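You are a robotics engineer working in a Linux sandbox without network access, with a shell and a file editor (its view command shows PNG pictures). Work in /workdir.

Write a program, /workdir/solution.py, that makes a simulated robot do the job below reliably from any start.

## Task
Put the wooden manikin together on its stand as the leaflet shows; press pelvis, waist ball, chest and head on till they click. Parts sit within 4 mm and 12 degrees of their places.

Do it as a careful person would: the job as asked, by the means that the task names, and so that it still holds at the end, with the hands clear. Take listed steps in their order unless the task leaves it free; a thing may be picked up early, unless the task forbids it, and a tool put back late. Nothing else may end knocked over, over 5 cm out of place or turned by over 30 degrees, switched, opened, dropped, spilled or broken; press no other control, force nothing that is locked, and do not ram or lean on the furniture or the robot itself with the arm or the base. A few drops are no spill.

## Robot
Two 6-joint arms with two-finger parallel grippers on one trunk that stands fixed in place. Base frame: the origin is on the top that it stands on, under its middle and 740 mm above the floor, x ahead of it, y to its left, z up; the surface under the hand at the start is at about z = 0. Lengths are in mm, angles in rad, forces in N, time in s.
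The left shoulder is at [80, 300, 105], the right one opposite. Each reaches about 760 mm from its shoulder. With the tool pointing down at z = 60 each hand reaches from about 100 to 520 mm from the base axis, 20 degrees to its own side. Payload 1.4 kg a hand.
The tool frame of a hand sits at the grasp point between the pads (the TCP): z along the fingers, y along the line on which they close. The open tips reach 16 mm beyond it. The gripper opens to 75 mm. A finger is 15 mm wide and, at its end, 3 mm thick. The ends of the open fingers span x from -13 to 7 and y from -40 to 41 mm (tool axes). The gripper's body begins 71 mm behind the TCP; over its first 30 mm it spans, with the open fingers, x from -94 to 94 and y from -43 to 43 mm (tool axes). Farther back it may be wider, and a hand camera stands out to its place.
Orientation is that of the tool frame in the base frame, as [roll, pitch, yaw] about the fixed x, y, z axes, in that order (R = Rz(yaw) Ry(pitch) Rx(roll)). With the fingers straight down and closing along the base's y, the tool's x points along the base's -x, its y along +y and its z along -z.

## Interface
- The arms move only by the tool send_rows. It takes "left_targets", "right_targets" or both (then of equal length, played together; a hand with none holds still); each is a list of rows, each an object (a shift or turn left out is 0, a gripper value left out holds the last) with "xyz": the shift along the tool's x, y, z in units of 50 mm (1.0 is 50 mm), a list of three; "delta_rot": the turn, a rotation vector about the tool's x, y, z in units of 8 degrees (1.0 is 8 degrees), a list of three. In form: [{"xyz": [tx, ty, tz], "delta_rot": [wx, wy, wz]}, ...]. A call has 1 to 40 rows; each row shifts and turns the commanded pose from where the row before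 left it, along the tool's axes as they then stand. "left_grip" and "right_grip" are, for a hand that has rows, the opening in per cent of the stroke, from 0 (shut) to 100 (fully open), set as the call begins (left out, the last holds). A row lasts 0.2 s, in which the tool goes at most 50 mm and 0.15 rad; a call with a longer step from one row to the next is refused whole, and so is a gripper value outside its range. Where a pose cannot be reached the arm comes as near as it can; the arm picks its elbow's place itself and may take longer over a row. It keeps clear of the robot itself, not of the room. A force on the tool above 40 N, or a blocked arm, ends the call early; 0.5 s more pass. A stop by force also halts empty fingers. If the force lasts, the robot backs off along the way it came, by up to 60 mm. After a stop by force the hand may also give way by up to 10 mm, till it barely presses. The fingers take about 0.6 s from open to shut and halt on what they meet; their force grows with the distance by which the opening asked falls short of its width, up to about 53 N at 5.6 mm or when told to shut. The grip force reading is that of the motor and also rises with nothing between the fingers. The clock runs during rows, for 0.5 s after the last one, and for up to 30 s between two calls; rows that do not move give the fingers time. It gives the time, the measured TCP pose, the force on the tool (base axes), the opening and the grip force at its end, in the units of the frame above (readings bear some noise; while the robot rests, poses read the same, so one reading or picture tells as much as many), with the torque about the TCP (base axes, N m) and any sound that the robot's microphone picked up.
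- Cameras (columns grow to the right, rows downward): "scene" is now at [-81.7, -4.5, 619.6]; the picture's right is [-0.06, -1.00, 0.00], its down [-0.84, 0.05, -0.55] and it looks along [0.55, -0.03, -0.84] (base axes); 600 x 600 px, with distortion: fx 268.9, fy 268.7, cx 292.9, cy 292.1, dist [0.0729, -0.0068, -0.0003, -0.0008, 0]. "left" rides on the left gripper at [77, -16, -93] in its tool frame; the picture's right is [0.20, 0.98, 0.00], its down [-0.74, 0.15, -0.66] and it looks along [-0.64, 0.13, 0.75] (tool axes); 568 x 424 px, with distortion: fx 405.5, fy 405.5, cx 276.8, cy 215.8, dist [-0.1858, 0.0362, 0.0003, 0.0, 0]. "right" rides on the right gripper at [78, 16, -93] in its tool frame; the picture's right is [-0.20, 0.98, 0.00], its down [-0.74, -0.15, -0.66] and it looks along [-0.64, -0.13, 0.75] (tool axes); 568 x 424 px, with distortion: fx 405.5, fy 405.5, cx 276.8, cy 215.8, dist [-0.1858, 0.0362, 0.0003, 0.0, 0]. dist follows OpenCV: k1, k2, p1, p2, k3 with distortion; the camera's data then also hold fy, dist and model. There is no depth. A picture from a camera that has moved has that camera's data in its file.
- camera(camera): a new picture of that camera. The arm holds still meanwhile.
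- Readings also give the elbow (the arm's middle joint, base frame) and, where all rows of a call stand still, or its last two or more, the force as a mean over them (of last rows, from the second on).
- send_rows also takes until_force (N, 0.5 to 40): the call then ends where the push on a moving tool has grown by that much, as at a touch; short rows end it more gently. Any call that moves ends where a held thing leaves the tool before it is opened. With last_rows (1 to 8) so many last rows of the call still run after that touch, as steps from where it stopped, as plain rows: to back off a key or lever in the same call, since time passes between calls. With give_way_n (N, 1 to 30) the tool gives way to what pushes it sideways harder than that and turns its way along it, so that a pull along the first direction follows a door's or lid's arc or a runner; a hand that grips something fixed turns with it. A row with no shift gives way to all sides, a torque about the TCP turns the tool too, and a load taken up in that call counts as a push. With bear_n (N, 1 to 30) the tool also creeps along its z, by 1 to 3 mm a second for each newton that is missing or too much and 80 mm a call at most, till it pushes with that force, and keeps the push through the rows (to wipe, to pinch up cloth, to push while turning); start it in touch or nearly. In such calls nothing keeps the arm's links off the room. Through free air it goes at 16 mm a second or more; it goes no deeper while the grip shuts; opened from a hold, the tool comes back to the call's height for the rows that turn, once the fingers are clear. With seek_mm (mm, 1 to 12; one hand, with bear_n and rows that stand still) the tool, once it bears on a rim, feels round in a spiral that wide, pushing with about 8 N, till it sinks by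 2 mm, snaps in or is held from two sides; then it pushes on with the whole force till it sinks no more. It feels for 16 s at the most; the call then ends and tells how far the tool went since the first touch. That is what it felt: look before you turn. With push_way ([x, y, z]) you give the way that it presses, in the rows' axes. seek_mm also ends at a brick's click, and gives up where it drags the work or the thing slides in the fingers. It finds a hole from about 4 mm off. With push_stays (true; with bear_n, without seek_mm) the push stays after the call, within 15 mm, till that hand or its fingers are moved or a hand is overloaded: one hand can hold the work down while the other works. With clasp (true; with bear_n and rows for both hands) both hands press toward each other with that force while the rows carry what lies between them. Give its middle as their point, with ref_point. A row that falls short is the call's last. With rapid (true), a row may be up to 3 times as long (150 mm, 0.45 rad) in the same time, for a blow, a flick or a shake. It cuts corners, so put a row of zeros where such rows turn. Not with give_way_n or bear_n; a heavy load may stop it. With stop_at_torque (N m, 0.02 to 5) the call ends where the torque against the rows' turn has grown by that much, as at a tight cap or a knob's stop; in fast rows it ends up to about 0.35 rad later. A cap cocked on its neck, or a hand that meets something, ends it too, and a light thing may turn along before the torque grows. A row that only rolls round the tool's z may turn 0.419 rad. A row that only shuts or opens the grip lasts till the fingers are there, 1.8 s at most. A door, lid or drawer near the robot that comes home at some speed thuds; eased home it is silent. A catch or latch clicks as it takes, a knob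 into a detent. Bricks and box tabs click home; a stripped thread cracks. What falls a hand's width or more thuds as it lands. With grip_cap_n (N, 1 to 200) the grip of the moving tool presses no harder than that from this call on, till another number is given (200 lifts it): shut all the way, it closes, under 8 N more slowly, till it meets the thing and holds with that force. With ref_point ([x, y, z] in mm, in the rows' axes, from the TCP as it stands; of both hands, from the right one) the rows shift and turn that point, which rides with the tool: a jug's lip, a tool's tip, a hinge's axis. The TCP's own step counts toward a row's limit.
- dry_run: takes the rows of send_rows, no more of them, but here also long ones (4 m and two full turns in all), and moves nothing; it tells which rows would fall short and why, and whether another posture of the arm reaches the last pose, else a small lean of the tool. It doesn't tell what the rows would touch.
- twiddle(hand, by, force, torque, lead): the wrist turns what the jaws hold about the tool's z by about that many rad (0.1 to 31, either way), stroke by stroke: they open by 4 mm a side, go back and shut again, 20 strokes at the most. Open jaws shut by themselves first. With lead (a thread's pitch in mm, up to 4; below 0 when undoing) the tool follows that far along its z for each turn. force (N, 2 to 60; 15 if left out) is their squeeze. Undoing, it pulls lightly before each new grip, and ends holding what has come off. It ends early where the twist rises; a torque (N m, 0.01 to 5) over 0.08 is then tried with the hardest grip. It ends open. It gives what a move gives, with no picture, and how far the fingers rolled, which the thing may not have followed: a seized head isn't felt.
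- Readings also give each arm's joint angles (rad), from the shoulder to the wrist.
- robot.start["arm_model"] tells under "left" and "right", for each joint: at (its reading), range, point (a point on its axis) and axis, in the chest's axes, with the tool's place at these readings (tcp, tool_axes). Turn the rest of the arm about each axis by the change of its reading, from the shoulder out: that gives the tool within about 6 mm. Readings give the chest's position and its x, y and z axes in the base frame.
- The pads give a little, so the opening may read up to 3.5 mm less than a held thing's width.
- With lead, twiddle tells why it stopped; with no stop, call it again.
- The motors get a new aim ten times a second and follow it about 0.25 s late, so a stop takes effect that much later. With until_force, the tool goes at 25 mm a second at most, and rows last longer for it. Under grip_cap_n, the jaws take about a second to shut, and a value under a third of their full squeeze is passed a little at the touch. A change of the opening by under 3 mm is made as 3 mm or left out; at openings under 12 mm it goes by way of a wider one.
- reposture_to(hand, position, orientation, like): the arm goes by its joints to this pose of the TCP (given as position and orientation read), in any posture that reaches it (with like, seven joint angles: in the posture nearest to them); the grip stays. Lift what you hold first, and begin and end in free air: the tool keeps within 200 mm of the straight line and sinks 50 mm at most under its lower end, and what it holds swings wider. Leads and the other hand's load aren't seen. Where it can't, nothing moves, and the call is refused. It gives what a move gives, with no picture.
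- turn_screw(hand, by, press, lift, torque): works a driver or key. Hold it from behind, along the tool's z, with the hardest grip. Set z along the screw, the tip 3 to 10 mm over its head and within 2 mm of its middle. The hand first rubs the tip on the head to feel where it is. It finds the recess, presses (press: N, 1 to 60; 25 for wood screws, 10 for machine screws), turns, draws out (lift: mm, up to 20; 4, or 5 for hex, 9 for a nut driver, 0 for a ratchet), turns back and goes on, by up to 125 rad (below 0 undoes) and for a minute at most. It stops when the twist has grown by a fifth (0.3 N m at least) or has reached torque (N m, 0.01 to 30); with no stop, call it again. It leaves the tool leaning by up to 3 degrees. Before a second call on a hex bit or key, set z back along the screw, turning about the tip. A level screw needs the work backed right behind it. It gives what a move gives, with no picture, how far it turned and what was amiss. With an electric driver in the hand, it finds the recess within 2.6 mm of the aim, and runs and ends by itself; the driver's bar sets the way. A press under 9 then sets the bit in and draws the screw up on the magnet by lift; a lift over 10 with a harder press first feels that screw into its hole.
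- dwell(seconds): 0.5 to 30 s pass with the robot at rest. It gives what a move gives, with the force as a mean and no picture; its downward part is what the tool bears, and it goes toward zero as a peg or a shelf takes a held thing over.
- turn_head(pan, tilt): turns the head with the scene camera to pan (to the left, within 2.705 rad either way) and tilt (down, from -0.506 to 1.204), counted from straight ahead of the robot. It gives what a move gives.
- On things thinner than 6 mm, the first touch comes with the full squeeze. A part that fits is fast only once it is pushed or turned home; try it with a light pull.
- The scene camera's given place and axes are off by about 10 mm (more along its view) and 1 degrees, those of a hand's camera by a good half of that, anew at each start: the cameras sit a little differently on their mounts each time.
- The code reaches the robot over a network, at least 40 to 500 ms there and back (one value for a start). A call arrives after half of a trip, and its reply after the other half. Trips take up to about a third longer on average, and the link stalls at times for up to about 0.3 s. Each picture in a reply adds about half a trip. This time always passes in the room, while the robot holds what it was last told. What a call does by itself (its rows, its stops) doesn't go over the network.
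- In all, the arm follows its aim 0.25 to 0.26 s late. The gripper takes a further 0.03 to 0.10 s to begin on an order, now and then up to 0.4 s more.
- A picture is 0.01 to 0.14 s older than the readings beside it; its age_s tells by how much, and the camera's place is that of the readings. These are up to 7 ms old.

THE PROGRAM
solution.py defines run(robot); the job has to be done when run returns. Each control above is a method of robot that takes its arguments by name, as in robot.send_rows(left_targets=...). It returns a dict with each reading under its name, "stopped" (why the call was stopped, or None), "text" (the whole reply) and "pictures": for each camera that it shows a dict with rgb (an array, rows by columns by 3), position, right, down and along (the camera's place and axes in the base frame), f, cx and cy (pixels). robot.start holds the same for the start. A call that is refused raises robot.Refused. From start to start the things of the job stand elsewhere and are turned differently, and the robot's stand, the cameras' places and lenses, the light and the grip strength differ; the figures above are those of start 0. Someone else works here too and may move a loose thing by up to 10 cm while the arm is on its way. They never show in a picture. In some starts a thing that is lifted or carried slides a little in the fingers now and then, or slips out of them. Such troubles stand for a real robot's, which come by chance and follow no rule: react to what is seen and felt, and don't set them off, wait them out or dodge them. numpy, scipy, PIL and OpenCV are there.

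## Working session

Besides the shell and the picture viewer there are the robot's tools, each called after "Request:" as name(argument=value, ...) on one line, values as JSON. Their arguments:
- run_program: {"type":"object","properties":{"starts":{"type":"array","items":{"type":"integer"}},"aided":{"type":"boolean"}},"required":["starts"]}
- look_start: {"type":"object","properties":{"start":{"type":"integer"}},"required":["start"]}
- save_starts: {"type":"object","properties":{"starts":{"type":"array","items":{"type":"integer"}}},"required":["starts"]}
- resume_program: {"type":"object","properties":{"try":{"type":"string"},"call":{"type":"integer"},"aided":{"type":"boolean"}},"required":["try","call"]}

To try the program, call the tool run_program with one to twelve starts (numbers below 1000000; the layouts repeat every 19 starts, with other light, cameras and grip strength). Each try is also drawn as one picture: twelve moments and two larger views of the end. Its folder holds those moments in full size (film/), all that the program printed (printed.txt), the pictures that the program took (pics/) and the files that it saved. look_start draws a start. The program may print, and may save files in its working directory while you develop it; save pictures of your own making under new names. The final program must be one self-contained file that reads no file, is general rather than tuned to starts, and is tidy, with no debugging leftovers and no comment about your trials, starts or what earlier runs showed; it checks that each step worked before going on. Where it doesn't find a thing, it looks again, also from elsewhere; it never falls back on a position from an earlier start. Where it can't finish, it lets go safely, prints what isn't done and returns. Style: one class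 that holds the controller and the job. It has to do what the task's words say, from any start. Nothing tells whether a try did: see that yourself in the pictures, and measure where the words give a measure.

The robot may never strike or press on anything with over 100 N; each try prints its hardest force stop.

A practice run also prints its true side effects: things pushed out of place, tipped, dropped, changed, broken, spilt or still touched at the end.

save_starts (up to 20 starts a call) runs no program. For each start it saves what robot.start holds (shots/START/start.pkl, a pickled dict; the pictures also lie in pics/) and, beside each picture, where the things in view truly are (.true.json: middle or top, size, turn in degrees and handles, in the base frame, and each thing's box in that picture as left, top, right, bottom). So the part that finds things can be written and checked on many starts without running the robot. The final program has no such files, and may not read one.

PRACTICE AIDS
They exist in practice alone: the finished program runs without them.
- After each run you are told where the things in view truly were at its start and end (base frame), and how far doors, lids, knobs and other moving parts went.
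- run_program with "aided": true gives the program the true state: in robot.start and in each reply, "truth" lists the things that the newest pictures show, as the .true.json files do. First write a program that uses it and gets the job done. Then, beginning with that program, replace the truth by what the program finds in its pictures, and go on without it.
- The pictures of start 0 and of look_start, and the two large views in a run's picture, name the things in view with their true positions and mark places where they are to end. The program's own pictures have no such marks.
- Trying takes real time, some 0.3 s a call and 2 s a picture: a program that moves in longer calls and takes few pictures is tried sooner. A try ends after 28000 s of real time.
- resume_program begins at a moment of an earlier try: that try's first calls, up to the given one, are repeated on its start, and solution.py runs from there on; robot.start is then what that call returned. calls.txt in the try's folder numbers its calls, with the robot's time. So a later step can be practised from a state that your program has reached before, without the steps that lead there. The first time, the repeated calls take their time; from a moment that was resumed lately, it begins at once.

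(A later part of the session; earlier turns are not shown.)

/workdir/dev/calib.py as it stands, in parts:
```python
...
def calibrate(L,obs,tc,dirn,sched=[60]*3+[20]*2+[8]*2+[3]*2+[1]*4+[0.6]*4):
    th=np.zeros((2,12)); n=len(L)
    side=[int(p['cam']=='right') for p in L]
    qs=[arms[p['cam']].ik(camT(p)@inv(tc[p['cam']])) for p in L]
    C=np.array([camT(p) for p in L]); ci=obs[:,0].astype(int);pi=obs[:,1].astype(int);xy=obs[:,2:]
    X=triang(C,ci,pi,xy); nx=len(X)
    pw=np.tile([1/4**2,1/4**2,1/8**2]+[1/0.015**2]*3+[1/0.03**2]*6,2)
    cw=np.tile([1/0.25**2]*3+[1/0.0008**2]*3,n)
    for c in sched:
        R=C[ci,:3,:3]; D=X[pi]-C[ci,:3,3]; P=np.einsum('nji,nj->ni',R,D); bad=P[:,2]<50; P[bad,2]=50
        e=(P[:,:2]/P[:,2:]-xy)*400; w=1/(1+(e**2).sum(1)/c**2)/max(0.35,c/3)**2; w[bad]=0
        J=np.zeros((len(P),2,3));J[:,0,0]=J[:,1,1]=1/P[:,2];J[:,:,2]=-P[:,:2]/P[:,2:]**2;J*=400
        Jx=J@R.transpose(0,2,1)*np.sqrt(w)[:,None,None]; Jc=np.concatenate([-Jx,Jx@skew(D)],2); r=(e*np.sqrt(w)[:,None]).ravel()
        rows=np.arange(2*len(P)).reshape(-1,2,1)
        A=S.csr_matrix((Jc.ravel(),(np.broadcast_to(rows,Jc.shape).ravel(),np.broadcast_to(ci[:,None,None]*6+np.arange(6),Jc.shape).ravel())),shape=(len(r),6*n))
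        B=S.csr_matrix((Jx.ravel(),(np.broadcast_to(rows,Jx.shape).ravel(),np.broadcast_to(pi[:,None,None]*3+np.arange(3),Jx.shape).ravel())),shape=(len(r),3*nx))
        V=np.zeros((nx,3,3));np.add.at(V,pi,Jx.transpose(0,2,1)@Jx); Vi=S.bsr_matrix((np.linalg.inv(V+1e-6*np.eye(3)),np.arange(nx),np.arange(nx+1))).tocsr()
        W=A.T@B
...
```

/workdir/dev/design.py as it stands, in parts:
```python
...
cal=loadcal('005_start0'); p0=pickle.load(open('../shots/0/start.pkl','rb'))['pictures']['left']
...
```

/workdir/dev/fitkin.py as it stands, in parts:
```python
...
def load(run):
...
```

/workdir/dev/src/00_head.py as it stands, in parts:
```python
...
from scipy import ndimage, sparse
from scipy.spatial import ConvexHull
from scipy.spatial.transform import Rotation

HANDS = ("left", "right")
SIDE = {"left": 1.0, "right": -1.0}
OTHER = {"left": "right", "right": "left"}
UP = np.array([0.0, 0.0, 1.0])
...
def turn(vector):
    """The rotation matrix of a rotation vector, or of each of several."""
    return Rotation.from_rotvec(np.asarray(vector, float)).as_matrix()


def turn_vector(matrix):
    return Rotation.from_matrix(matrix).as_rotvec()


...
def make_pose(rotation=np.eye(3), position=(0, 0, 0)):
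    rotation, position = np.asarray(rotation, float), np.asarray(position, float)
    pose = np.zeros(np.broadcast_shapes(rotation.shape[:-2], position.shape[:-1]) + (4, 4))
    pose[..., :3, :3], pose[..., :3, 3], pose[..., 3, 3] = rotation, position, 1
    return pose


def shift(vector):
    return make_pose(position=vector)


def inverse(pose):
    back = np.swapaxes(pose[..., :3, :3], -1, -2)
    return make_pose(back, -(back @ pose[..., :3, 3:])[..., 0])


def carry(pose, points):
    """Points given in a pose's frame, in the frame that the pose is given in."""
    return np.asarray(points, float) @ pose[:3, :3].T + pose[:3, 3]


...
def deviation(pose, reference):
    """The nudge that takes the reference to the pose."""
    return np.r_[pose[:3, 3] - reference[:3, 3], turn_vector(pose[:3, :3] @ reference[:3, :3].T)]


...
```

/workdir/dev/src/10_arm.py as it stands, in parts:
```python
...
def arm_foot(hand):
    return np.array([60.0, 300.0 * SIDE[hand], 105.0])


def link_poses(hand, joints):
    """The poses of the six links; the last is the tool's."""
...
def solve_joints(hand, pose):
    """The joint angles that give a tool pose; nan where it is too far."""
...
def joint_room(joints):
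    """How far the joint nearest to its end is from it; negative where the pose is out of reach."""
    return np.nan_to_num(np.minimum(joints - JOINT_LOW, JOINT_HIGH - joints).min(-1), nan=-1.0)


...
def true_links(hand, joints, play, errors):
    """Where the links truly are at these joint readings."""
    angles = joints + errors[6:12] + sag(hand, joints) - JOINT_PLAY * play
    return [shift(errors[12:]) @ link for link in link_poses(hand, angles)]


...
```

View /workdir/tmp/a.png

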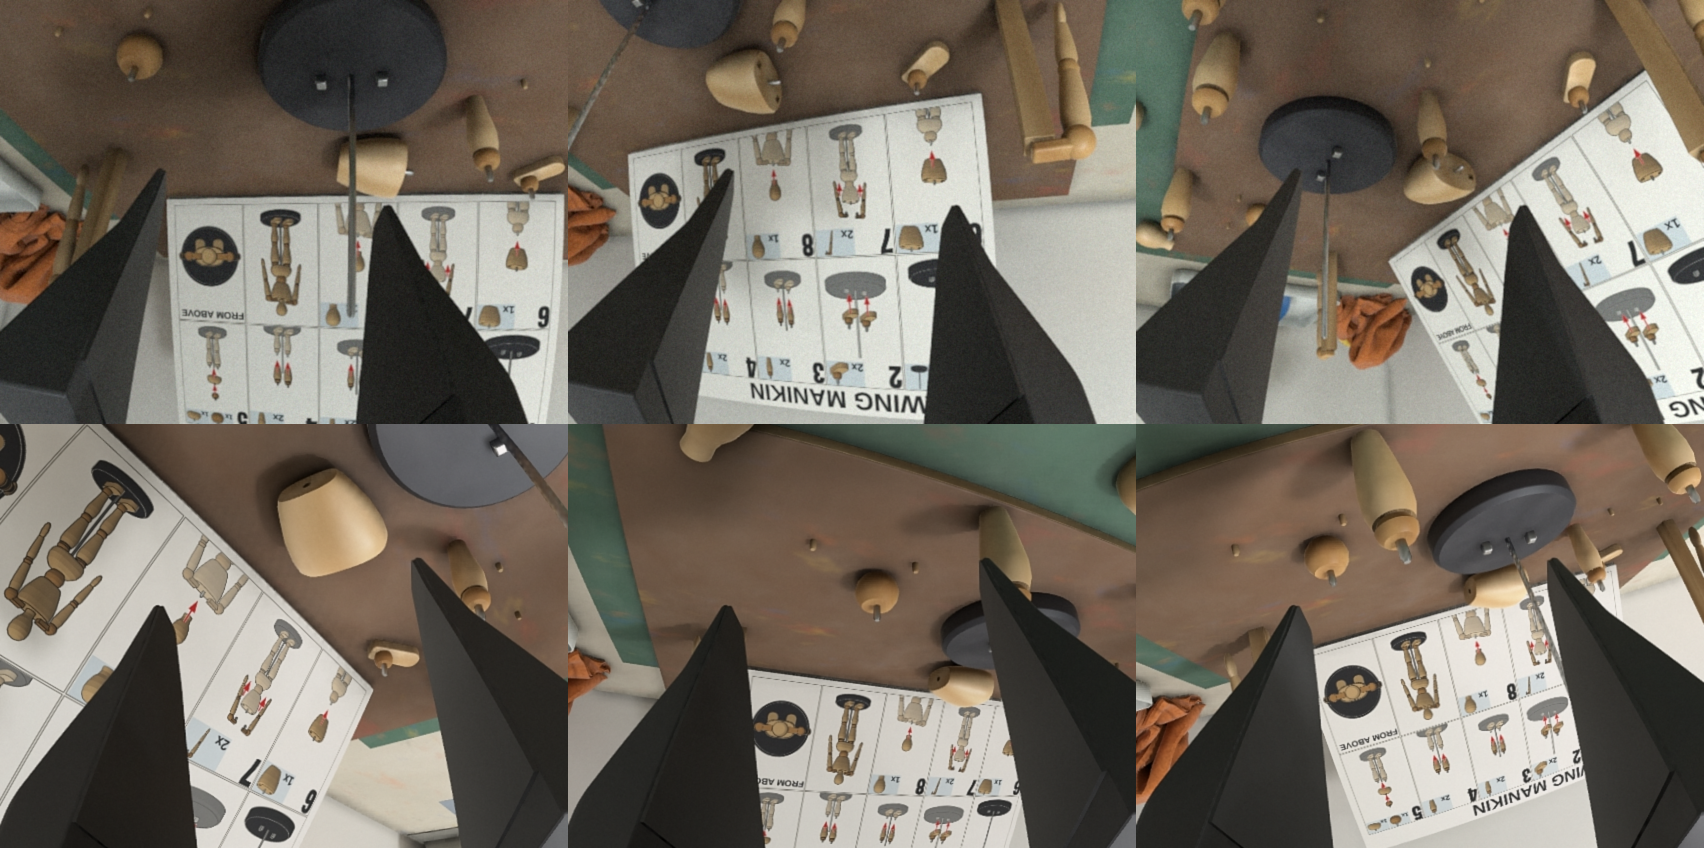

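```bash
cd /workdir; cat dev/design.py | head -70; cat dev/fake.py; python3 - <<'E'
import pickle,numpy as np
np.set_printoptions(precision=4,suppress=True)
c=pickle.load(open('runs/005_start0/cal.pkl','rb')); print(c['tc'],c['th'])
c=pickle.load(open('runs/005_start6/cal.pkl','rb')); print(c['tc'],c['th'])
s=pickle.load(open('shots/0/start.pkl','rb')); print(s.keys()); print({k:v for k,v in s['pictures']['scene'].items() if k!='rgb'})
E
head -12 runs/005_start0/calls.txt | cut -c1-200
```

```text
from meas import *
rng=np.random.default_rng(0)
cal=loadcal('005_start0'); p0=pickle.load(open('../shots/0/start.pkl','rb'))['pictures']['left']
HP=np.array([[x,y,z] for x,z in[(6,16),(-96,-52),(9,-88),(-96,-112),(102,-108),(85,-128),(-115,-190),(-10,-190)] for y in(-45,45)],float)
def vis(h,C,X):
    P=(X-C[:3,3])@C[:3,:3]; uv=project(p0,C,X); u,v=uv.T
    ok=(P[:,2]>60)&(np.abs(P[:,0])<P[:,2])&(np.abs(P[:,1])<P[:,2])&(u>10)&(u<558)&(v>10)&(v<414)
    return ok&~((v>150)&(((u<185)&(u>150-(v-150)*1.1))|((u>365)&(u<420+(v-150)*.8)))),P
def leaf(sx,sy):
    t=rng.uniform(0,1,60); return np.c_[sx+175+193*t,sy+rng.uniform(-200,200,60),9+265*t]
LF=[leaf(335,-40),leaf(335,-160),leaf(285,10)]
gx,gy=np.meshgrid(np.arange(70,540,30),np.arange(-450,350,30)); G=np.c_[gx.ravel(),gy.ravel(),25+0*gx.ravel()]
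G=G[np.hypot(G[:,0]-60,np.abs(G[:,1])-300)>110]
def jac(h,q):
    A=arms[h]; F,ax,pt=axes(A,q); M=T(*F[-1])@cal['tc'][h]
    J=np.zeros((6,15)); J[:3,:3]=M[:3,:3]; J[3:,3:6]=M[:3,:3]; J[:,6:12]=np.r_[np.cross(ax,M[:3,3]-pt).T,ax.T]; J[:3,12:]=np.eye(3)
    return M,J
cands={}
for h in arms:
    A=arms[h]; cs=[]
    while len(cs)<3000:
        q=rng.uniform([-0.3,-0.8,0.6,-0.5,0.5,-1.9],[1.25,1.0,2.4,1.42,2.6,1.9]); M=A.fk(q); P=HP@M[:3,:3].T+M[:3,3]
        if not(200<P[:,2].min()<330) or P[:,0].max()>500 or (P[:,1]*A.sg).min()<-130 or (P[:,1]*A.sg).max()>500 or P[:,0].min()<100: continue
        C,J=jac(h,q); Hs=[]
        for X in LF:
            ok,P=vis(h,C,X); n=np.array([-0.81,0,0.59]); d=C[:3,3]-X; ok&=d@n/np.linalg.norm(d,axis=1)>0.6
            P=P[ok]; Jp=np.zeros((len(P),2,3));Jp[:,0,0]=Jp[:,1,1]=1/P[:,2];Jp[:,:,2]=-P[:,:2]/P[:,2:]**2;Jp=400*Jp@C[:3,:3].T
            Jc=np.concatenate([-Jp,Jp@skew(X[ok]-C[:3,3])],2).reshape(-1,6)
            H=np.linalg.inv(np.linalg.inv(Jc.T@Jc/0.3**2*(ok.sum()>12)+1e-9*np.eye(6))+np.diag([.25**2]*3+[.0008**2]*3))
            Jl=-np.block([[np.eye(3),-skew(C[:3,3]-[600,-80,140])],[np.zeros((3,3)),np.eye(3)]]); Jf=np.zeros((6,36)); k=15*(h=='right'); Jf[:,k:k+15]=J; Jf[:,30:]=Jl
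            Hs.append(Jf.T@H@Jf)
        ok,P=vis(h,C,G); d=C[:3,3]-G; dist=np.linalg.norm(d,axis=1); w=ok*(d[:,2]/dist>0.5)*np.minimum(1,(330/dist)**2)
        cs.append((q,np.array(Hs),w))
    cands[h]=cs
pw=np.r_[np.tile([1/4**2,1/4**2,1/8**2]+[1/0.012**2]*3+[1/0.03**2]*6+[1/7**2]*3,2),[1e-6]*6]
Q=np.zeros((36,36)); n=0
for k in range(400):
    p=np.r_[rng.uniform([150,-250,30],[460,150,300])]; Js=[]
    for h in arms:
        b=arms[h].base; M=T(ori(np.degrees(np.arctan2(p[1]-b[1],p[0]-b[0]))+rng.uniform(-50,50),rng.uniform(0,90)),p)
        if arms[h].margin(M)<0: break
        C,J=jac(h,arms[h].ik(M)); Js.append(J[:3]-skew(p-C[:3,3])@J[3:])
    else: D=np.c_[Js[0],-Js[1],np.zeros((3,6))]; Q+=D.T@D; n+=1
Q/=n
sel={h:[] for h in arms}
def state(skip=None):
    H=np.array([np.diag(pw)]*3); cov={h:np.zeros(len(G)) for h in arms}
    for h in arms:
        for k,i in enumerate(sel[h]):
            if (h,k)!=skip: H=H+cands[h][i][1]; cov[h]=cov[h]+cands[h][i][2]
    return H,cov
HS={h:np.array([c[1] for c in cands[h]]) for h in arms}; WS={h:np.array([c[2] for c in cands[h]]) for h in arms}
def best(h,skip=None):
    H,cov=state(skip); o='left' if h=='right' else 'right'
    err=np.sqrt(np.einsum('ncij,ji->n',np.linalg.inv(H+HS[h]),Q)/3)
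    c=(1/(0.4+cov[h]+cov[o]+WS[h])).mean(1)+0.3*(1/(1+cov[h]+WS[h])).mean(1)
    i=np.argmin(np.log(err)+1.5*np.log(c)); return i,err[i],c[i]
for k in range(14):
    for h in arms: i,e,c=best(h); sel[h].append(i)
print(e,c)
for k in range(14):
    for h in arms: sel[h][k],e,c=best(h,(h,k))
print(e,c); H,cov=state(); print(np.percentile(cov['left']+cov['right'],[0,5,25,50]))
out={}
for h in arms:
    qs=[cands[h][i][0] for i in sel[h]]; cur=np.array([0,0,2,.5,1.57,0]); o=[]
    while qs:
        j=np.argmin([np.abs((q-cur)*[2,2,2,1,1,1]).max() for q in qs]); cur=qs.pop(j); o.append(np.degrees(cur).round().astype(int).tolist())
    out[h]=o
print(out)
import pickle,os,sys,copy
from drv import *
class Fake:
    def __init__(s,n):
        s.start=pickle.load(open(f'/workdir/shots/{n}/start.pkl','rb')); s.r=dict(s.start); s.M={h:pose(s.r,h) for h in ['left','right']}
    def send_rows(s,**k):
        for h in s.M:
            for r in k.get(h+'_targets',[]):
                s.M[h]=s.M[h]@T(rv(np.array(r.get('delta_rot',[0,0,0]))*np.radians(8)),np.array(r.get('xyz',[0,0,0]))*50)
                if Arm(h).margin(s.M[h])<0: print('REACH',h,s.M[h][:3,3])
            s.r=dict(s.r); s.r[h+'_position']=list(s.M[h][:3,3]); s.r[h+'_orientation']=list(Rot.from_matrix(s.M[h][:3,:3]).as_euler('xyz'))
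        return s.r
    def camera(s,camera): return s.start
    def dwell(s,**k): return s.r
if __name__=='__main__':
    sys.path.insert(0,'/workdir'); import solution; os.chdir('/workdir/tmp'); solution.run(Fake(int(sys.argv[1])))
{'left': array([[  0.2031,  -0.738 ,  -0.6435,  76.2385],
       [  0.9792,   0.1533,   0.1333, -16.0495],
       [  0.0003,  -0.6571,   0.7538, -92.9412],
       [  0.    ,   0.    ,   0.    ,   1.    ]]), 'right': array([[ -0.2023,  -0.7387,  -0.6429,  76.9214],
       [  0.9793,  -0.1521,  -0.1334,  17.1266],
       [  0.0007,  -0.6566,   0.7542, -94.2551],
       [  0.    ,   0.    ,   0.    ,   1.    ]])} [[ 0.1932 -5.8703 -7.2484  0.0008  0.0038  0.0013  0.0357  0.008  -0.012
  -0.0396  0.0027  0.0346]
 [-4.0198  1.6232 12.6954  0.0076  0.0003  0.002  -0.0204  0.0065 -0.0052
   0.0416  0.0423  0.017 ]]
{'left': array([[  0.2031,  -0.7392,  -0.6422,  76.2647],
       [  0.9792,   0.1539,   0.1325, -16.0791],
       [  0.0009,  -0.6557,   0.755 , -92.9653],
       [  0.    ,   0.    ,   0.    ,   1.    ]]), 'right': array([[ -0.2033,  -0.7392,  -0.642 ,  76.897 ],
       [  0.9791,  -0.1537,  -0.1331,  17.1557],
       [ -0.0003,  -0.6557,   0.7551, -94.264 ],
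       [  0.    ,   0.    ,   0.    ,   1.    ]])} [[-4.0099 -1.4591  0.3037  0.0022  0.002  -0.0004  0.0096  0.0081 -0.0143
  -0.0071  0.0178  0.0344]
 [-5.0465 -2.2654 -0.4811 -0.0143  0.0038  0.0098 -0.0119  0.0083 -0.0042
  -0.006  -0.0187 -0.014 ]]
dict_keys(['stopped', 'text', 't', 'left_position', 'left_orientation', 'left_force', 'left_moment', 'left_finger_gap', 'left_grip_force', 'left_joint angles', 'left_elbow', 'right_position', 'right_orientation', 'right_force', 'right_moment', 'right_finger_gap', 'right_grip_force', 'right_joint angles', 'right_elbow', 'chest position', 'chest axes', 'head pan, tilt', 'pictures', 'arm_model'])
{'position': array([-81.7,  -4.5, 619.6]), 'right': array([-0.0576, -0.9983,  0.    ]), 'down': array([-0.8361,  0.0482, -0.5465]), 'along': array([ 0.5456, -0.0315, -0.8375]), 'f': 268.9, 'cx': 292.9, 'cy': 292.1, 'fy': 268.7, 'dist': array([ 0.0729, -0.0068, -0.0003, -0.0008,  0.    ]), 'model': 'radial', 'age_s': 0.037}
1 1.0 s send_rows
2 3.0 s send_rows
3 4.0 s send_rows
4 5.6 s send_rows
5 5.6 s camera
6 8.9 s send_rows
7 9.7 s send_rows
8 9.7 s camera
9 12.2 s send_rows
10 12.9 s send_rows
11 13.0 s camera
12 14.8 s send_rows
```

View /workdir/runs/005_start0/film.png

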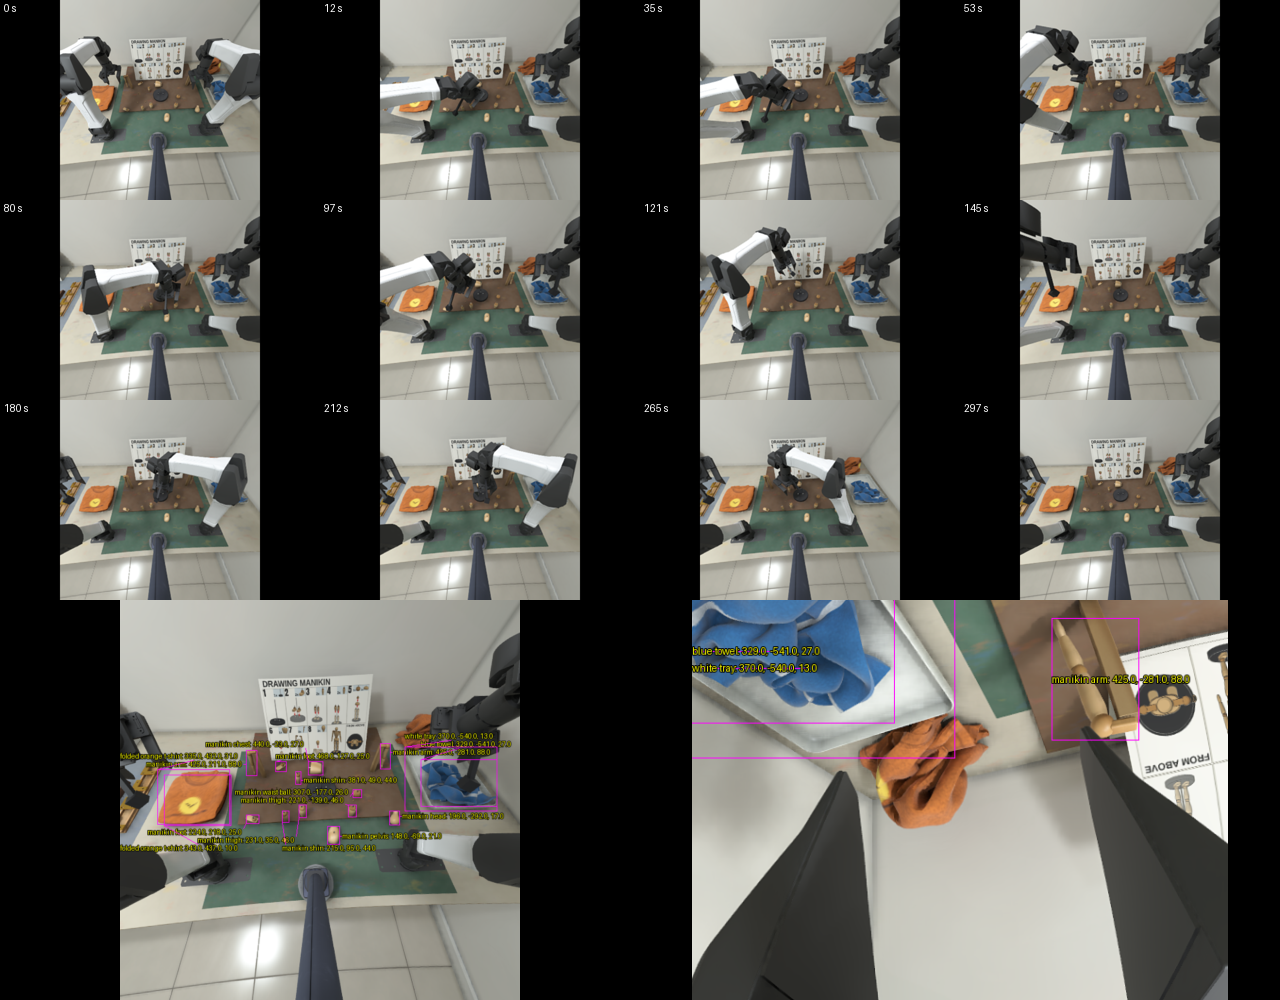

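```bash
cd /workdir/dev; sed -i 's/from scipy.spatial import ConvexHull/from scipy.spatial import ConvexHull, cKDTree/' src/00_head.py
cat > src/20_solids.py <<'E'


# ---------------------------------------------------------------- solids

def solid(points, stuff=None):
    """The convex hull of some points. Its outline is looked for in pictures only if it has a stuff."""
    points = np.asarray(points, float)
    hull = ConvexHull(points)
    points = points[hull.vertices]
    middle = (points.min(0) + points.max(0)) / 2
    return Record(points=points, planes=np.unique(hull.equations.round(5), axis=0), stuff=stuff,
                  middle=middle, radius=np.linalg.norm(points - middle, axis=1).max())


def block(xs, ys, zs, stuff=None):
    return solid(list(product(xs, ys, zs)), stuff)


def lathe(profile, stuff=None, at=(0, 0, 0), squash=1.0, corners=32):
    """A solid turned about z from rows of (z, radius), squashed along y."""
    angles = np.arange(corners) * 2 * np.pi / corners
    grow = 1 + (np.pi / corners) ** 2 / 3
    ring = np.c_[np.cos(angles), squash * np.sin(angles), np.zeros(corners)] * grow
    return solid(np.concatenate([ring * radius + UP * z for z, radius in profile]) + at, stuff)


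def moved(piece, pose):
    return solid(carry(pose, piece.points), piece.stuff)


def skin(pieces, spacing):
    """Points about that far apart all over some solids."""
    found = []
    for piece in pieces:
        corners = piece.points[ConvexHull(piece.points).simplices]
        steps = int(np.linalg.norm(corners - np.roll(corners, 1, 1), axis=2).max() / spacing * 2) + 1
        shares = np.array([(i, j, steps - i - j) for i in range(steps + 1) for j in range(steps + 1 - i)]) / steps
        found.append((shares @ corners).reshape(-1, 3))
    found = np.concatenate(found)
    return found[np.unique(np.round(found / spacing), axis=0, return_index=True)[1]]


class_free_marker = None


def bundle(pieces, margins):
    """Solids, each grown by a margin, in the form that distance_to takes."""
    planes = [piece.planes - [0, 0, 0, margin] for piece, margin in zip(pieces, margins)]
    return np.concatenate(planes).astype(np.float32), np.cumsum([0] + [len(p) for p in planes[:-1]])


def distance_to(bundled, points):
    planes, starts = bundled
    return np.maximum.reduceat(planes[:, :3] @ points.astype(np.float32).T + planes[:, 3:], starts).min(0)


# ---------------------------------------------------------------- the hand

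def finger_piece(rows):
    """A piece of the finger on the tool's +y side, from rows of (z, lowest x, highest x, thickness)."""
    return solid([(x, y, z) for z, low, high, thick in rows for x in (low, high) for y in (0, thick)])


FINGER = [finger_piece([(16, -6, 6, 3), (-12, -32, 7, 7)]),
          finger_piece([(-12, -32, 7, 7), (-32, -50, 8, 15), (-65, -50, 9, 27)]),
          finger_piece([(-32, -50, -49, 15), (-52, -95, -49, 22), (-65, -95, -49, 27)])]
PALM = [block((-96, 9), (-43, 43), (-63, -88)),
        lathe([(-88, 31), (-190, 31)], at=(-44, 0, 0), corners=8),
        block((-96, -60), (-25, 25), (-88, -114)),
        block((-116, -10), (-36, 36), (-138, -202)),
        solid([(x, y + dy, z + dz) for x, y, z in ((-14, 8, -122), (85, 16, -110))
               for dy in (-6, 6) for dz in (-7, 7)]),
        block((70, 103), (2, 32), (-92, -124))]
FINGER_BUNDLE = bundle(FINGER, (0, 1, 3))
PALM_BUNDLE = bundle(PALM, [5] * len(PALM))
FINGER_CORNERS = np.concatenate([piece.points for piece in FINGER])
PALM_CORNERS = np.concatenate([piece.points for piece in PALM])
HAND_MIDDLE, HAND_RADIUS = np.array([-10.0, 0.0, -90.0]), 165.0
OPEN_GAP, FINGER_TIP = 75.0, 16.0
ARM_BALLS = ([(1, (0, 0, z), 55) for z in (110, 160, 210, 264)]
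             + [(2, (-60, 0, z), 48) for z in (40, 90, 140, 190, 245)] + [(3, (0, 0, 40), 46), (3, (0, 0, 74), 46)])


def hand_distance(hand, points, gap):
    """How far points given in the tool frame are from the hand."""
    x, y, z = points.T
    return np.minimum(distance_to(FINGER_BUNDLE, np.c_[x, np.abs(y) - gap / 2, z]),
                      distance_to(PALM_BUNDLE, np.c_[x, -SIDE[hand] * y, z]))


def hand_corners(hand, gap):
    finger = FINGER_CORNERS + (0, gap / 2, 0)
    return np.r_[finger, finger * (1, -1, 1)], PALM_CORNERS * (1, -SIDE[hand], 1)


def arm_balls(links):
    """The middles of balls that cover the arm's links, and their radii."""
    middles = np.stack([(links[link] @ np.r_[place, 1])[..., :3] for link, place, _ in ARM_BALLS], -2)
    return middles, np.array([radius for _, _, radius in ARM_BALLS], float)
E
sed -i '/^class_free_marker/,+2d' src/20_solids.py
cat > src/50_core.py <<'E'


# ---------------------------------------------------------------- the controller and the job

ROW_SHIFT, ROW_TURN, MOST_ROWS = 50.0, np.radians(8), 40
JOINT_LEVERS = np.array([450.0, 450.0, 400.0, 270.0, 220.0, 140.0])
PARK = np.radians([-25, -35, 115, 45, 90, 0])
SURVEY = {"left": np.radians([[13, -34, 106, 80, 106, -76], [52, 18, 74, 75, 131, -106], [64, 21, 63, 80, 120, -55],
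                              [42, 33, 40, 70, 108, 10], [45, 6, 77, 68, 49, 56], [38, 4, 87, 78, 36, 65],
                              [36, -6, 88, 63, 48, 86], [51, 7, 86, 46, 31, 75], [25, -30, 109, 80, 76, 103],
                              [11, -9, 85, 80, 31, 80], [-12, -4, 88, 78, 34, 89], [23, -1, 123, -29, 41, 82]]),
          "right": np.radians([[4, -22, 116, 77, 32, 63], [-3, -31, 107, 65, 30, 92], [-4, -31, 107, 75, 62, 75],
                               [43, -18, 91, 78, 88, 104], [44, 5, 89, 62, 50, 87], [19, 16, 77, 61, 39, 101],
                               [37, -7, 124, -19, 115, 82], [53, 5, 77, 80, 110, -58], [34, 23, 52, 76, 95, -46],
                               [-4, -18, 105, 65, 102, -105], [11, -27, 107, 80, 103, -106],
                               [5, -40, 119, 80, 117, -100], [42, -2, 118, -6, 142, -78]])}
UNSEEN_HEIGHT = 190.0
MAST = np.array([(0, 0, z, 45) for z in range(0, 640, 40)], float)
TRAVEL_MARGIN = 8.0


class ManikinBuilder:
    def __init__(self, robot):
        self.robot = robot
        self.reading = robot.start
        self.chance = np.random.default_rng(0)
        self.arms = {hand: Record(errors=np.zeros(ERROR_COUNT), play=np.zeros(6), trim=np.zeros(6),
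                                  aim=self.read_pose(hand), mount=None, held=None, grasp=None) for hand in HANDS}
        self.things = []
        self.stand = None
        self.furniture = MAST

    # ------------------------------------------------------------ readings

    def read_pose(self, hand):
        rotation = Rotation.from_euler("xyz", self.reading[hand + "_orientation"]).as_matrix()
        return make_pose(rotation, self.reading[hand + "_position"])

    def joints(self, hand):
        return solve_joints(hand, self.read_pose(hand))

    def gap(self, hand):
        return float(self.reading[hand + "_finger_gap"])

    def links(self, hand, joints, play=0.0):
        return true_links(hand, joints, play, self.arms[hand].errors)

    def tool(self, hand):
        """Where the tool truly is."""
        return self.links(hand, self.joints(hand), self.arms[hand].play)[-1]

    def joints_for(self, hand, pose):
        """The joint readings at which the tool truly has a pose, or each of several."""
        errors = self.arms[hand].errors
        angles = solve_joints(hand, shift(-errors[12:]) @ pose)
        return angles - errors[6:12] - sag(hand, angles)

    # ------------------------------------------------------------ moving

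    def send(self, hand, aims, rest=0, **options):
        """Takes the commanded pose through some poses. Gives why that ended early, or None."""
        arm = self.arms[hand]
        aims = list(aims)
        aims += [aims[-1] if aims else arm.aim] * rest
        for first in range(0, len(aims), MOST_ROWS):
            batch = aims[first:first + MOST_ROWS]
            steps = [inverse(a) @ b for a, b in zip([arm.aim] + batch, batch)]
            rows = [{"xyz": (step[:3, 3] / ROW_SHIFT).tolist(),
                     "delta_rot": (turn_vector(step[:3, :3]) / ROW_TURN).tolist()} for step in steps]
            before = self.joints(hand)
            self.reading = self.robot.send_rows(**{hand + "_targets": rows}, **options)
            change = self.joints(hand) - before
            arm.play = np.clip(arm.play + np.nan_to_num(change) / 0.003, -1, 1)
            arm.aim = batch[-1]
            stopped = self.reading["stopped"] or ("out of reach" if "out of reach" in self.reading["text"] else None)
            self.log_move(hand, len(rows), options)  #D
            if stopped:
                arm.aim, arm.trim = self.read_pose(hand), np.zeros(6)
                return stopped
        return None

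    def follow(self, hand, path, step=28.0, **options):
        """Goes along straight lines between joint readings."""
        arm = self.arms[hand]
        arm.trim = np.zeros(6)
        last, aims = solve_joints(hand, arm.aim), []
        for joints in path:
            fine = link_poses(hand, np.linspace(last, joints, 21))[-1]
            rates = [(np.linalg.norm(way[:3]) / step, np.linalg.norm(way[3:]) / (step * 0.0045))
                     for way in map(deviation, fine[1:], fine[:-1])]
            aims += list(link_poses(hand, np.linspace(last, joints, int(20 * np.max(rates)) + 2)[1:])[-1])
            last = joints
        stopped = self.send(hand, aims, **options)
        if not stopped and len(aims) > 3:
            lately = self.joints(hand) - solve_joints(hand, aims[-3])
            arm.play = np.where(np.abs(lately) > 0.012, np.sign(lately), arm.play)
        return stopped

    def travel(self, hand, joints, **options):
        """Goes to some joint readings round all that is known to be in the way. True if it got there."""
        path = self.find_path(hand, self.joints(hand), joints)
        return path is not None and not self.follow(hand, path, **options)

    # ------------------------------------------------------------ keeping clear

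    def obstacles(self, hand, without=()):
        """All that an arm must keep clear of, as rows of (x, y, z, radius)."""
        balls = [self.furniture]
        for thing in self.things:
            if thing.pose is not None and not any(thing is other for other in (self.arms[hand].held, *without)):
                balls.append(np.pad(carry(thing.pose, thing.kind.skin), ((0, 0), (0, 1)), constant_values=0.5))
        return np.concatenate(balls)

    def other_arm(self, hand, joints=None):
        """The other arm as rows of (x, y, z, radius)."""
        other = OTHER[hand]
        links = self.links(other, self.joints(other) if joints is None else joints)
        middles, radii = arm_balls(links)
        fingers, palm = hand_corners(other, self.gap(other))
        return np.r_[np.c_[middles, radii + 15], [np.r_[arm_foot(other) - UP * 30, 90]],
                     np.pad(carry(links[-1], np.r_[fingers, palm]), ((0, 0), (0, 1)), constant_values=30)]

    def floor(self, points):
        """The height of what things rest on, under each point."""
        if self.stand is None:
            return np.full(points.shape[:-1], UNSEEN_HEIGHT)
        off_board = np.abs(points[..., :2] - self.board) - BOARD_HALF
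        return np.where(off_board.max(-1) < 4, BOARD_TOP, 0.0)

    def clearance(self, hand, joints, balls, gap, load=None):
        """For each row of joint readings, how far arm, hand and load (tool frame points) are from everything."""
        links = self.links(hand, joints)
        rotation, position = links[-1][:, :3, :3], links[-1][:, :3, 3]

        def placed(points):
            return points @ rotation.transpose(0, 2, 1) + position[:, None]

        fingers, palm = map(placed, hand_corners(hand, gap))
        room = np.minimum((fingers[..., 2] - self.floor(fingers)).min(1), (palm[..., 2] - self.floor(palm)).min(1) - 5)
        room = np.minimum(room, 40)
        middles, radii = arm_balls(links)
        coarse = balls[np.unique(np.round(balls[:, :3] / 16), axis=0, return_index=True)[1]]
        for middle, radius in zip(middles.transpose(1, 0, 2), radii):
            room = np.minimum(room, (cdist(middle, coarse[:, :3]) - coarse[:, 3]).min(1) - radius - 8)
        poses, near = np.nonzero(cdist(placed(HAND_MIDDLE[None])[:, 0], balls[:, :3]) < HAND_RADIUS + 15 + balls[:, 3])
        local = np.einsum("nji,nj->ni", rotation[poses], balls[near, :3] - position[poses])
        np.minimum.at(room, poses, hand_distance(hand, local, gap) - balls[near, 3])
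        if load is not None:
            points = placed(load)
            distance, nearest = cKDTree(balls[:, :3]).query(points)
            room = np.minimum(room, np.minimum(distance - balls[nearest, 3], points[..., 2] - self.floor(points)).min(1))
        return room

    def load(self, hand):
        arm = self.arms[hand]
        return None if arm.held is None else carry(arm.grasp, arm.held.kind.rough_skin)

    def find_path(self, hand, start, goal):
        """A list of joint readings that leads clear of everything to the goal, or None."""
        balls = np.r_[self.obstacles(hand), self.other_arm(hand)]
        gap, load = self.gap(hand), self.load(hand)
        ends = np.array([start, goal])
        margins = self.clearance(hand, ends, balls, gap, load) - 1

        def span(a, b):
            return np.linalg.norm((a - b) * JOINT_LEVERS, axis=-1)

        def is_free(a, b):
            line = np.linspace(a, b, int(span(a, b) / 9) + 2)
            needed = np.minimum(TRAVEL_MARGIN, (margins + 0.1 * span(line[:, None], ends)).min(1))
            return all((self.clearance(hand, line[k::4], balls, gap, load) >= needed[k::4]).all()
                       for k in range(min(4, len(line))))

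        if is_free(start, goal):
            return [goal]
        trees = [[(start, None)], [(goal, None)]]
        for attempt in range(400):
            mine, theirs = trees[attempt % 2], trees[1 - attempt % 2]
            sample = ends[attempt % 2] + (goal - start) * self.chance.uniform(-0.3, 0.3) * (attempt > 5)
            sample[1] -= self.chance.uniform(0.1, 0.6)
            sample = np.clip(sample + self.chance.normal(0, min(0.01 * attempt, 0.5), 6), JOINT_LOW + 0.12, JOINT_HIGH - 0.12)
            parent = min(mine, key=lambda node: span(node[0], sample))
            if not is_free(parent[0], sample):
                continue
            mine.append((sample, parent))
            for link in sorted(theirs, key=lambda node: span(node[0], sample))[:2]:
                if is_free(sample, link[0]):
                    halves = [[], []]
                    for half, node in zip(halves, (mine[-1], link)):
                        while node:
                            half.append(node[0])
                            node = node[1]
                    return (halves[attempt % 2][::-1] + halves[1 - attempt % 2])[1:]
        return None

    # ------------------------------------------------------------ pictures

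    def shoot(self, hand):
        picture = self.robot.camera(camera=hand)["pictures"][hand]
        axes = Rotation.from_matrix(np.array([picture[way] for way in ("right", "down", "along")]).T).as_matrix()
        view = Record(hand=hand, rgb=np.asarray(picture["rgb"], np.uint8), given=make_pose(axes, picture["position"]),
                      focal=np.array([picture["f"], picture["fy"]]), centre=np.array([picture["cx"], picture["cy"]]),
                      dist=np.asarray(picture["dist"], float), play=self.arms[hand].play.copy(),
                      read_tool=self.read_pose(hand), gap=self.gap(hand))
        return view

    def survey(self):
        """Pictures of the table and the leaflet from high above, with each hand in turn."""
        views = []
        for hand in HANDS:
            self.follow(hand, [self.joints(hand) - [0, 0.35, 0, 0, 0, 0]])
            self.travel(hand, PARK)
        for hand in HANDS:
            for joints in SURVEY[hand]:
                if self.travel(hand, joints, rest=3):
                    views.append(self.shoot(hand))
            self.travel(hand, PARK)
        return views
E
sed -i 's/^from scipy.spatial.transform import Rotation/from scipy.spatial.distance import cdist\nfrom scipy.spatial.transform import Rotation/' src/00_head.py
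cat > build.py <<'E'
"""python3 build.py [exp]  -> /workdir/solution.py (dev build with logging) and dev/sol.py ; python3 build.py final"""
import sys,glob,re
src=''.join(open(f).read() for f in sorted(glob.glob('/workdir/dev/src/*.py')))
arg=sys.argv[1] if len(sys.argv)>1 else ''
if arg=='final':
    out=''.join(l for l in src.splitlines(True) if not l.rstrip().endswith('#D'))
    open('/workdir/solution.py','w').write(out)
else:
    src+='\n\n'+open('/workdir/dev/devhooks.py').read()
    open('/workdir/dev/sol.py','w').write(src)
    if arg: open('/workdir/solution.py','w').write(src+'\n\n'+(open(f'/workdir/dev/exp/{arg}.py').read()))
E
cat > devhooks.py <<'E'
import pickle as _pk, time as _time, os as _os, sys as _sys
np.set_printoptions(precision=2,suppress=True,linewidth=220)
_LOG={'f':None,'t0':_time.time(),'calls':0,'quiet':False}
def log(*a):
    if _LOG['quiet']: return
    if _LOG['f'] is None: print(*a)
    else: print(f"[{_LOG['calls']} {_time.time()-_LOG['t0']:.0f}s]",*[round(x,2) if isinstance(x,float) else x for x in a],file=_LOG['f'],flush=True)
def _log_move(self,hand,n,options):
    r=self.reading; d=deviation(self.read_pose(hand),self.arms[hand].aim)
    extra=[l for l in r['text'].split('\n') if l.strip() and not l.startswith(('left_','right_','t:','chest','head pan','left joints','right joints','truth'))]
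    log('  mv',hand[0],n,options or '','at',self.tool(hand)[:3,3].round(1),'lag',d[:3].round(1),np.degrees(d[3:]).round(1),'F',r[hand+'_force'],'gap',r[hand+'_finger_gap'],r[hand+'_grip_force'],r['stopped'] or '',extra or '')
ManikinBuilder.log_move=_log_move
class Counting:
    def __init__(s,robot): s._r=robot; s.start=robot.start; s.Refused=robot.Refused; s.truth=robot.start.get('truth')
    def __getattr__(s,n):
        f=getattr(s._r,n)
        def g(*a,**k):
            r=f(*a,**k); _LOG['calls']+=1
            if 'truth' in r and r.get('pictures'): s.truth=r['truth']
            return r
        return g
def begin(robot):
    _LOG['f']=open('log.txt','w'); _LOG['t0']=_time.time()
    return ManikinBuilder(Counting(robot))
E
mkdir -p exp; cat > exp/survey.py <<'E'
def run(robot):
    b=begin(robot); views=b.survey()
    r=robot.camera(camera='scene')
    _pk.dump(dict(views=views,scene=r['pictures']['scene']),open('survey.pkl','wb'))
E
cat > fake2.py <<'E'
import pickle,os,sys,time
sys.path.insert(0,'/workdir')
from solution import *
class Fake:
    class Refused(Exception): pass
    def __init__(s,n):
        s.start=pickle.load(open(f'/workdir/shots/{n}/start.pkl','rb')); s.r=dict(s.start)
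        s.M={h:make_pose(Rotation.from_euler('xyz',s.r[h+'_orientation']).as_matrix(),s.r[h+'_position']) for h in HANDS}
    def send_rows(s,**k):
        for h in s.M:
            for r in k.get(h+'_targets',[]):
                assert np.linalg.norm(r['xyz'])<=1 and np.linalg.norm(r['delta_rot'])*np.radians(8)<=0.15
                s.M[h]=s.M[h]@make_pose(turn(np.array(r['delta_rot'])*np.radians(8)),np.array(r['xyz'])*50)
                if joint_room(solve_joints(h,s.M[h]))<0: print('REACH',h,s.M[h][:3,3])
            s.r=dict(s.r); s.r[h+'_position']=list(s.M[h][:3,3]); s.r[h+'_orientation']=list(Rotation.from_matrix(s.M[h][:3,:3]).as_euler('xyz'))
        return s.r
    def camera(s,camera): return s.start
if __name__=='__main__':
    os.chdir('/workdir/tmp'); run(Fake(int(sys.argv[1])))
E
python3 build.py survey && time python3 fake2.py 0 && cut -c1-60 ../tmp/log.txt
```

```text
REACH right [ 164.25 -405.38  273.98]
[1 0s]   mv l 4  at [369.2 296.1 221.8] lag [0. 0. 0.] [ 0. 
[2 0s]   mv l 7  at [304.7 413.3 242.8] lag [0. 0. 0.] [0. 0
[3 0s]   mv r 3  at [ 285.  -296.5  197.7] lag [ 0.  0. -0.]
[4 0s]   mv r 7  at [ 304.7 -413.3  242.8] lag [0. 0. 0.] [-
[5 0s]   mv l 20  at [255.4 343.9 251.5] lag [0. 0. 0.] [-0.
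[7 0s]   mv l 18  at [416.3  73.3 236.3] lag [ 0.  0. -0.] [
[9 0s]   mv l 10  at [330.5   7.1 231.9] lag [ 0.  0. -0.] [
[11 0s]   mv l 23  at [450.4   6.4 234.7] lag [ 0.  0. -0.] 
[13 0s]   mv l 14  at [209.8 -41.2 285.4] lag [0. 0. 0.] [-0
[15 0s]   mv l 8  at [193.   -4.5 278.3] lag [0. 0. 0.] [-0.
[17 0s]   mv l 7  at [234.5  -5.  315.7] lag [0. 0. 0.] [-0.
[19 0s]   mv l 8  at [167.9 -92.8 306.8] lag [0. 0. 0.] [-0.
[21 0s]   mv l 15  at [211.5 138.9 228.5] lag [ 0.  0. -0.] 
[23 0s]   mv l 10  at [269.4  91.2 363.5] lag [ 0.  0. -0.] 
[25 0s]   mv l 9  at [366.3 198.8 324.3] lag [ 0.  0. -0.] [
[27 0s]   mv l 15  at [372.    1.1 268.4] lag [ 0.  0. -0.] 
[29 0s]   mv l 19  at [304.7 413.3 242.8] lag [ 0.  0. -0.] 
[30 0s]   mv r 28  at [ 218.  -127.6  257.8] lag [ 0. -0. -0
[32 0s]   mv r 7  at [ 252.4 -143.8  352.4] lag [ 0. -0. -0.
[34 0s]   mv r 8  at [ 261.2 -198.1  263.3] lag [ 0. -0. -0.
[36 0s]   mv r 9  at [231.6 -74.5 276.7] lag [-0. -0. -0.] [
[38 0s]   mv r 9  at [221.7  49.8 245.2] lag [-0. -0. -0.] [
[40 0s]   mv r 11  at [398.  -17.8 271.9] lag [-0. -0. -0.] 
[42 0s]   mv r 25  at [456.  -41.  259.4] lag [-0. -0. -0.] 
[44 0s]   mv r 35  at [326.9 -99.2 242.6] lag [-0. -0.  0.] 
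[46 0s]   mv r 8  at [443.1 -96.  241.1] lag [-0. -0. -0.] [
[48 0s]   mv r 17  at [ 349.5 -395.5  227.2] lag [-0. -0.  0
[50 0s]   mv r 15  at [ 289.3 -335.5  228.7] lag [-0. -0. -0
[52 0s]   mv r 13  at [ 227.5 -399.   222.2] lag [-0. -0.  0
[54 0s]   mv r 23  at [ 453.2 -158.6  250.6] lag [-0. -0. -0
[56 0s]   mv r 27  at [ 304.5 -413.6  242.8] lag [-0. -0. -0
real	0m0.823s
user	0m0.857s
sys	0m0.062s
```

```bash
cd /workdir/dev; python3 - <<'E'
s=open('src/50_core.py').read()
s=s.replace("""        room = np.minimum(room, 40)
""","""        outward = (inverse(links[0]) @ links[4])[:, 0, 3]
        room = np.minimum(np.minimum(room, outward - 50), 40)
""")
open('src/50_core.py','w').write(s)
E
python3 build.py survey && for i in 0 5 9; do python3 fake2.py $i; grep -c mv ../tmp/log.txt; done
```

```text
32
32
31
```

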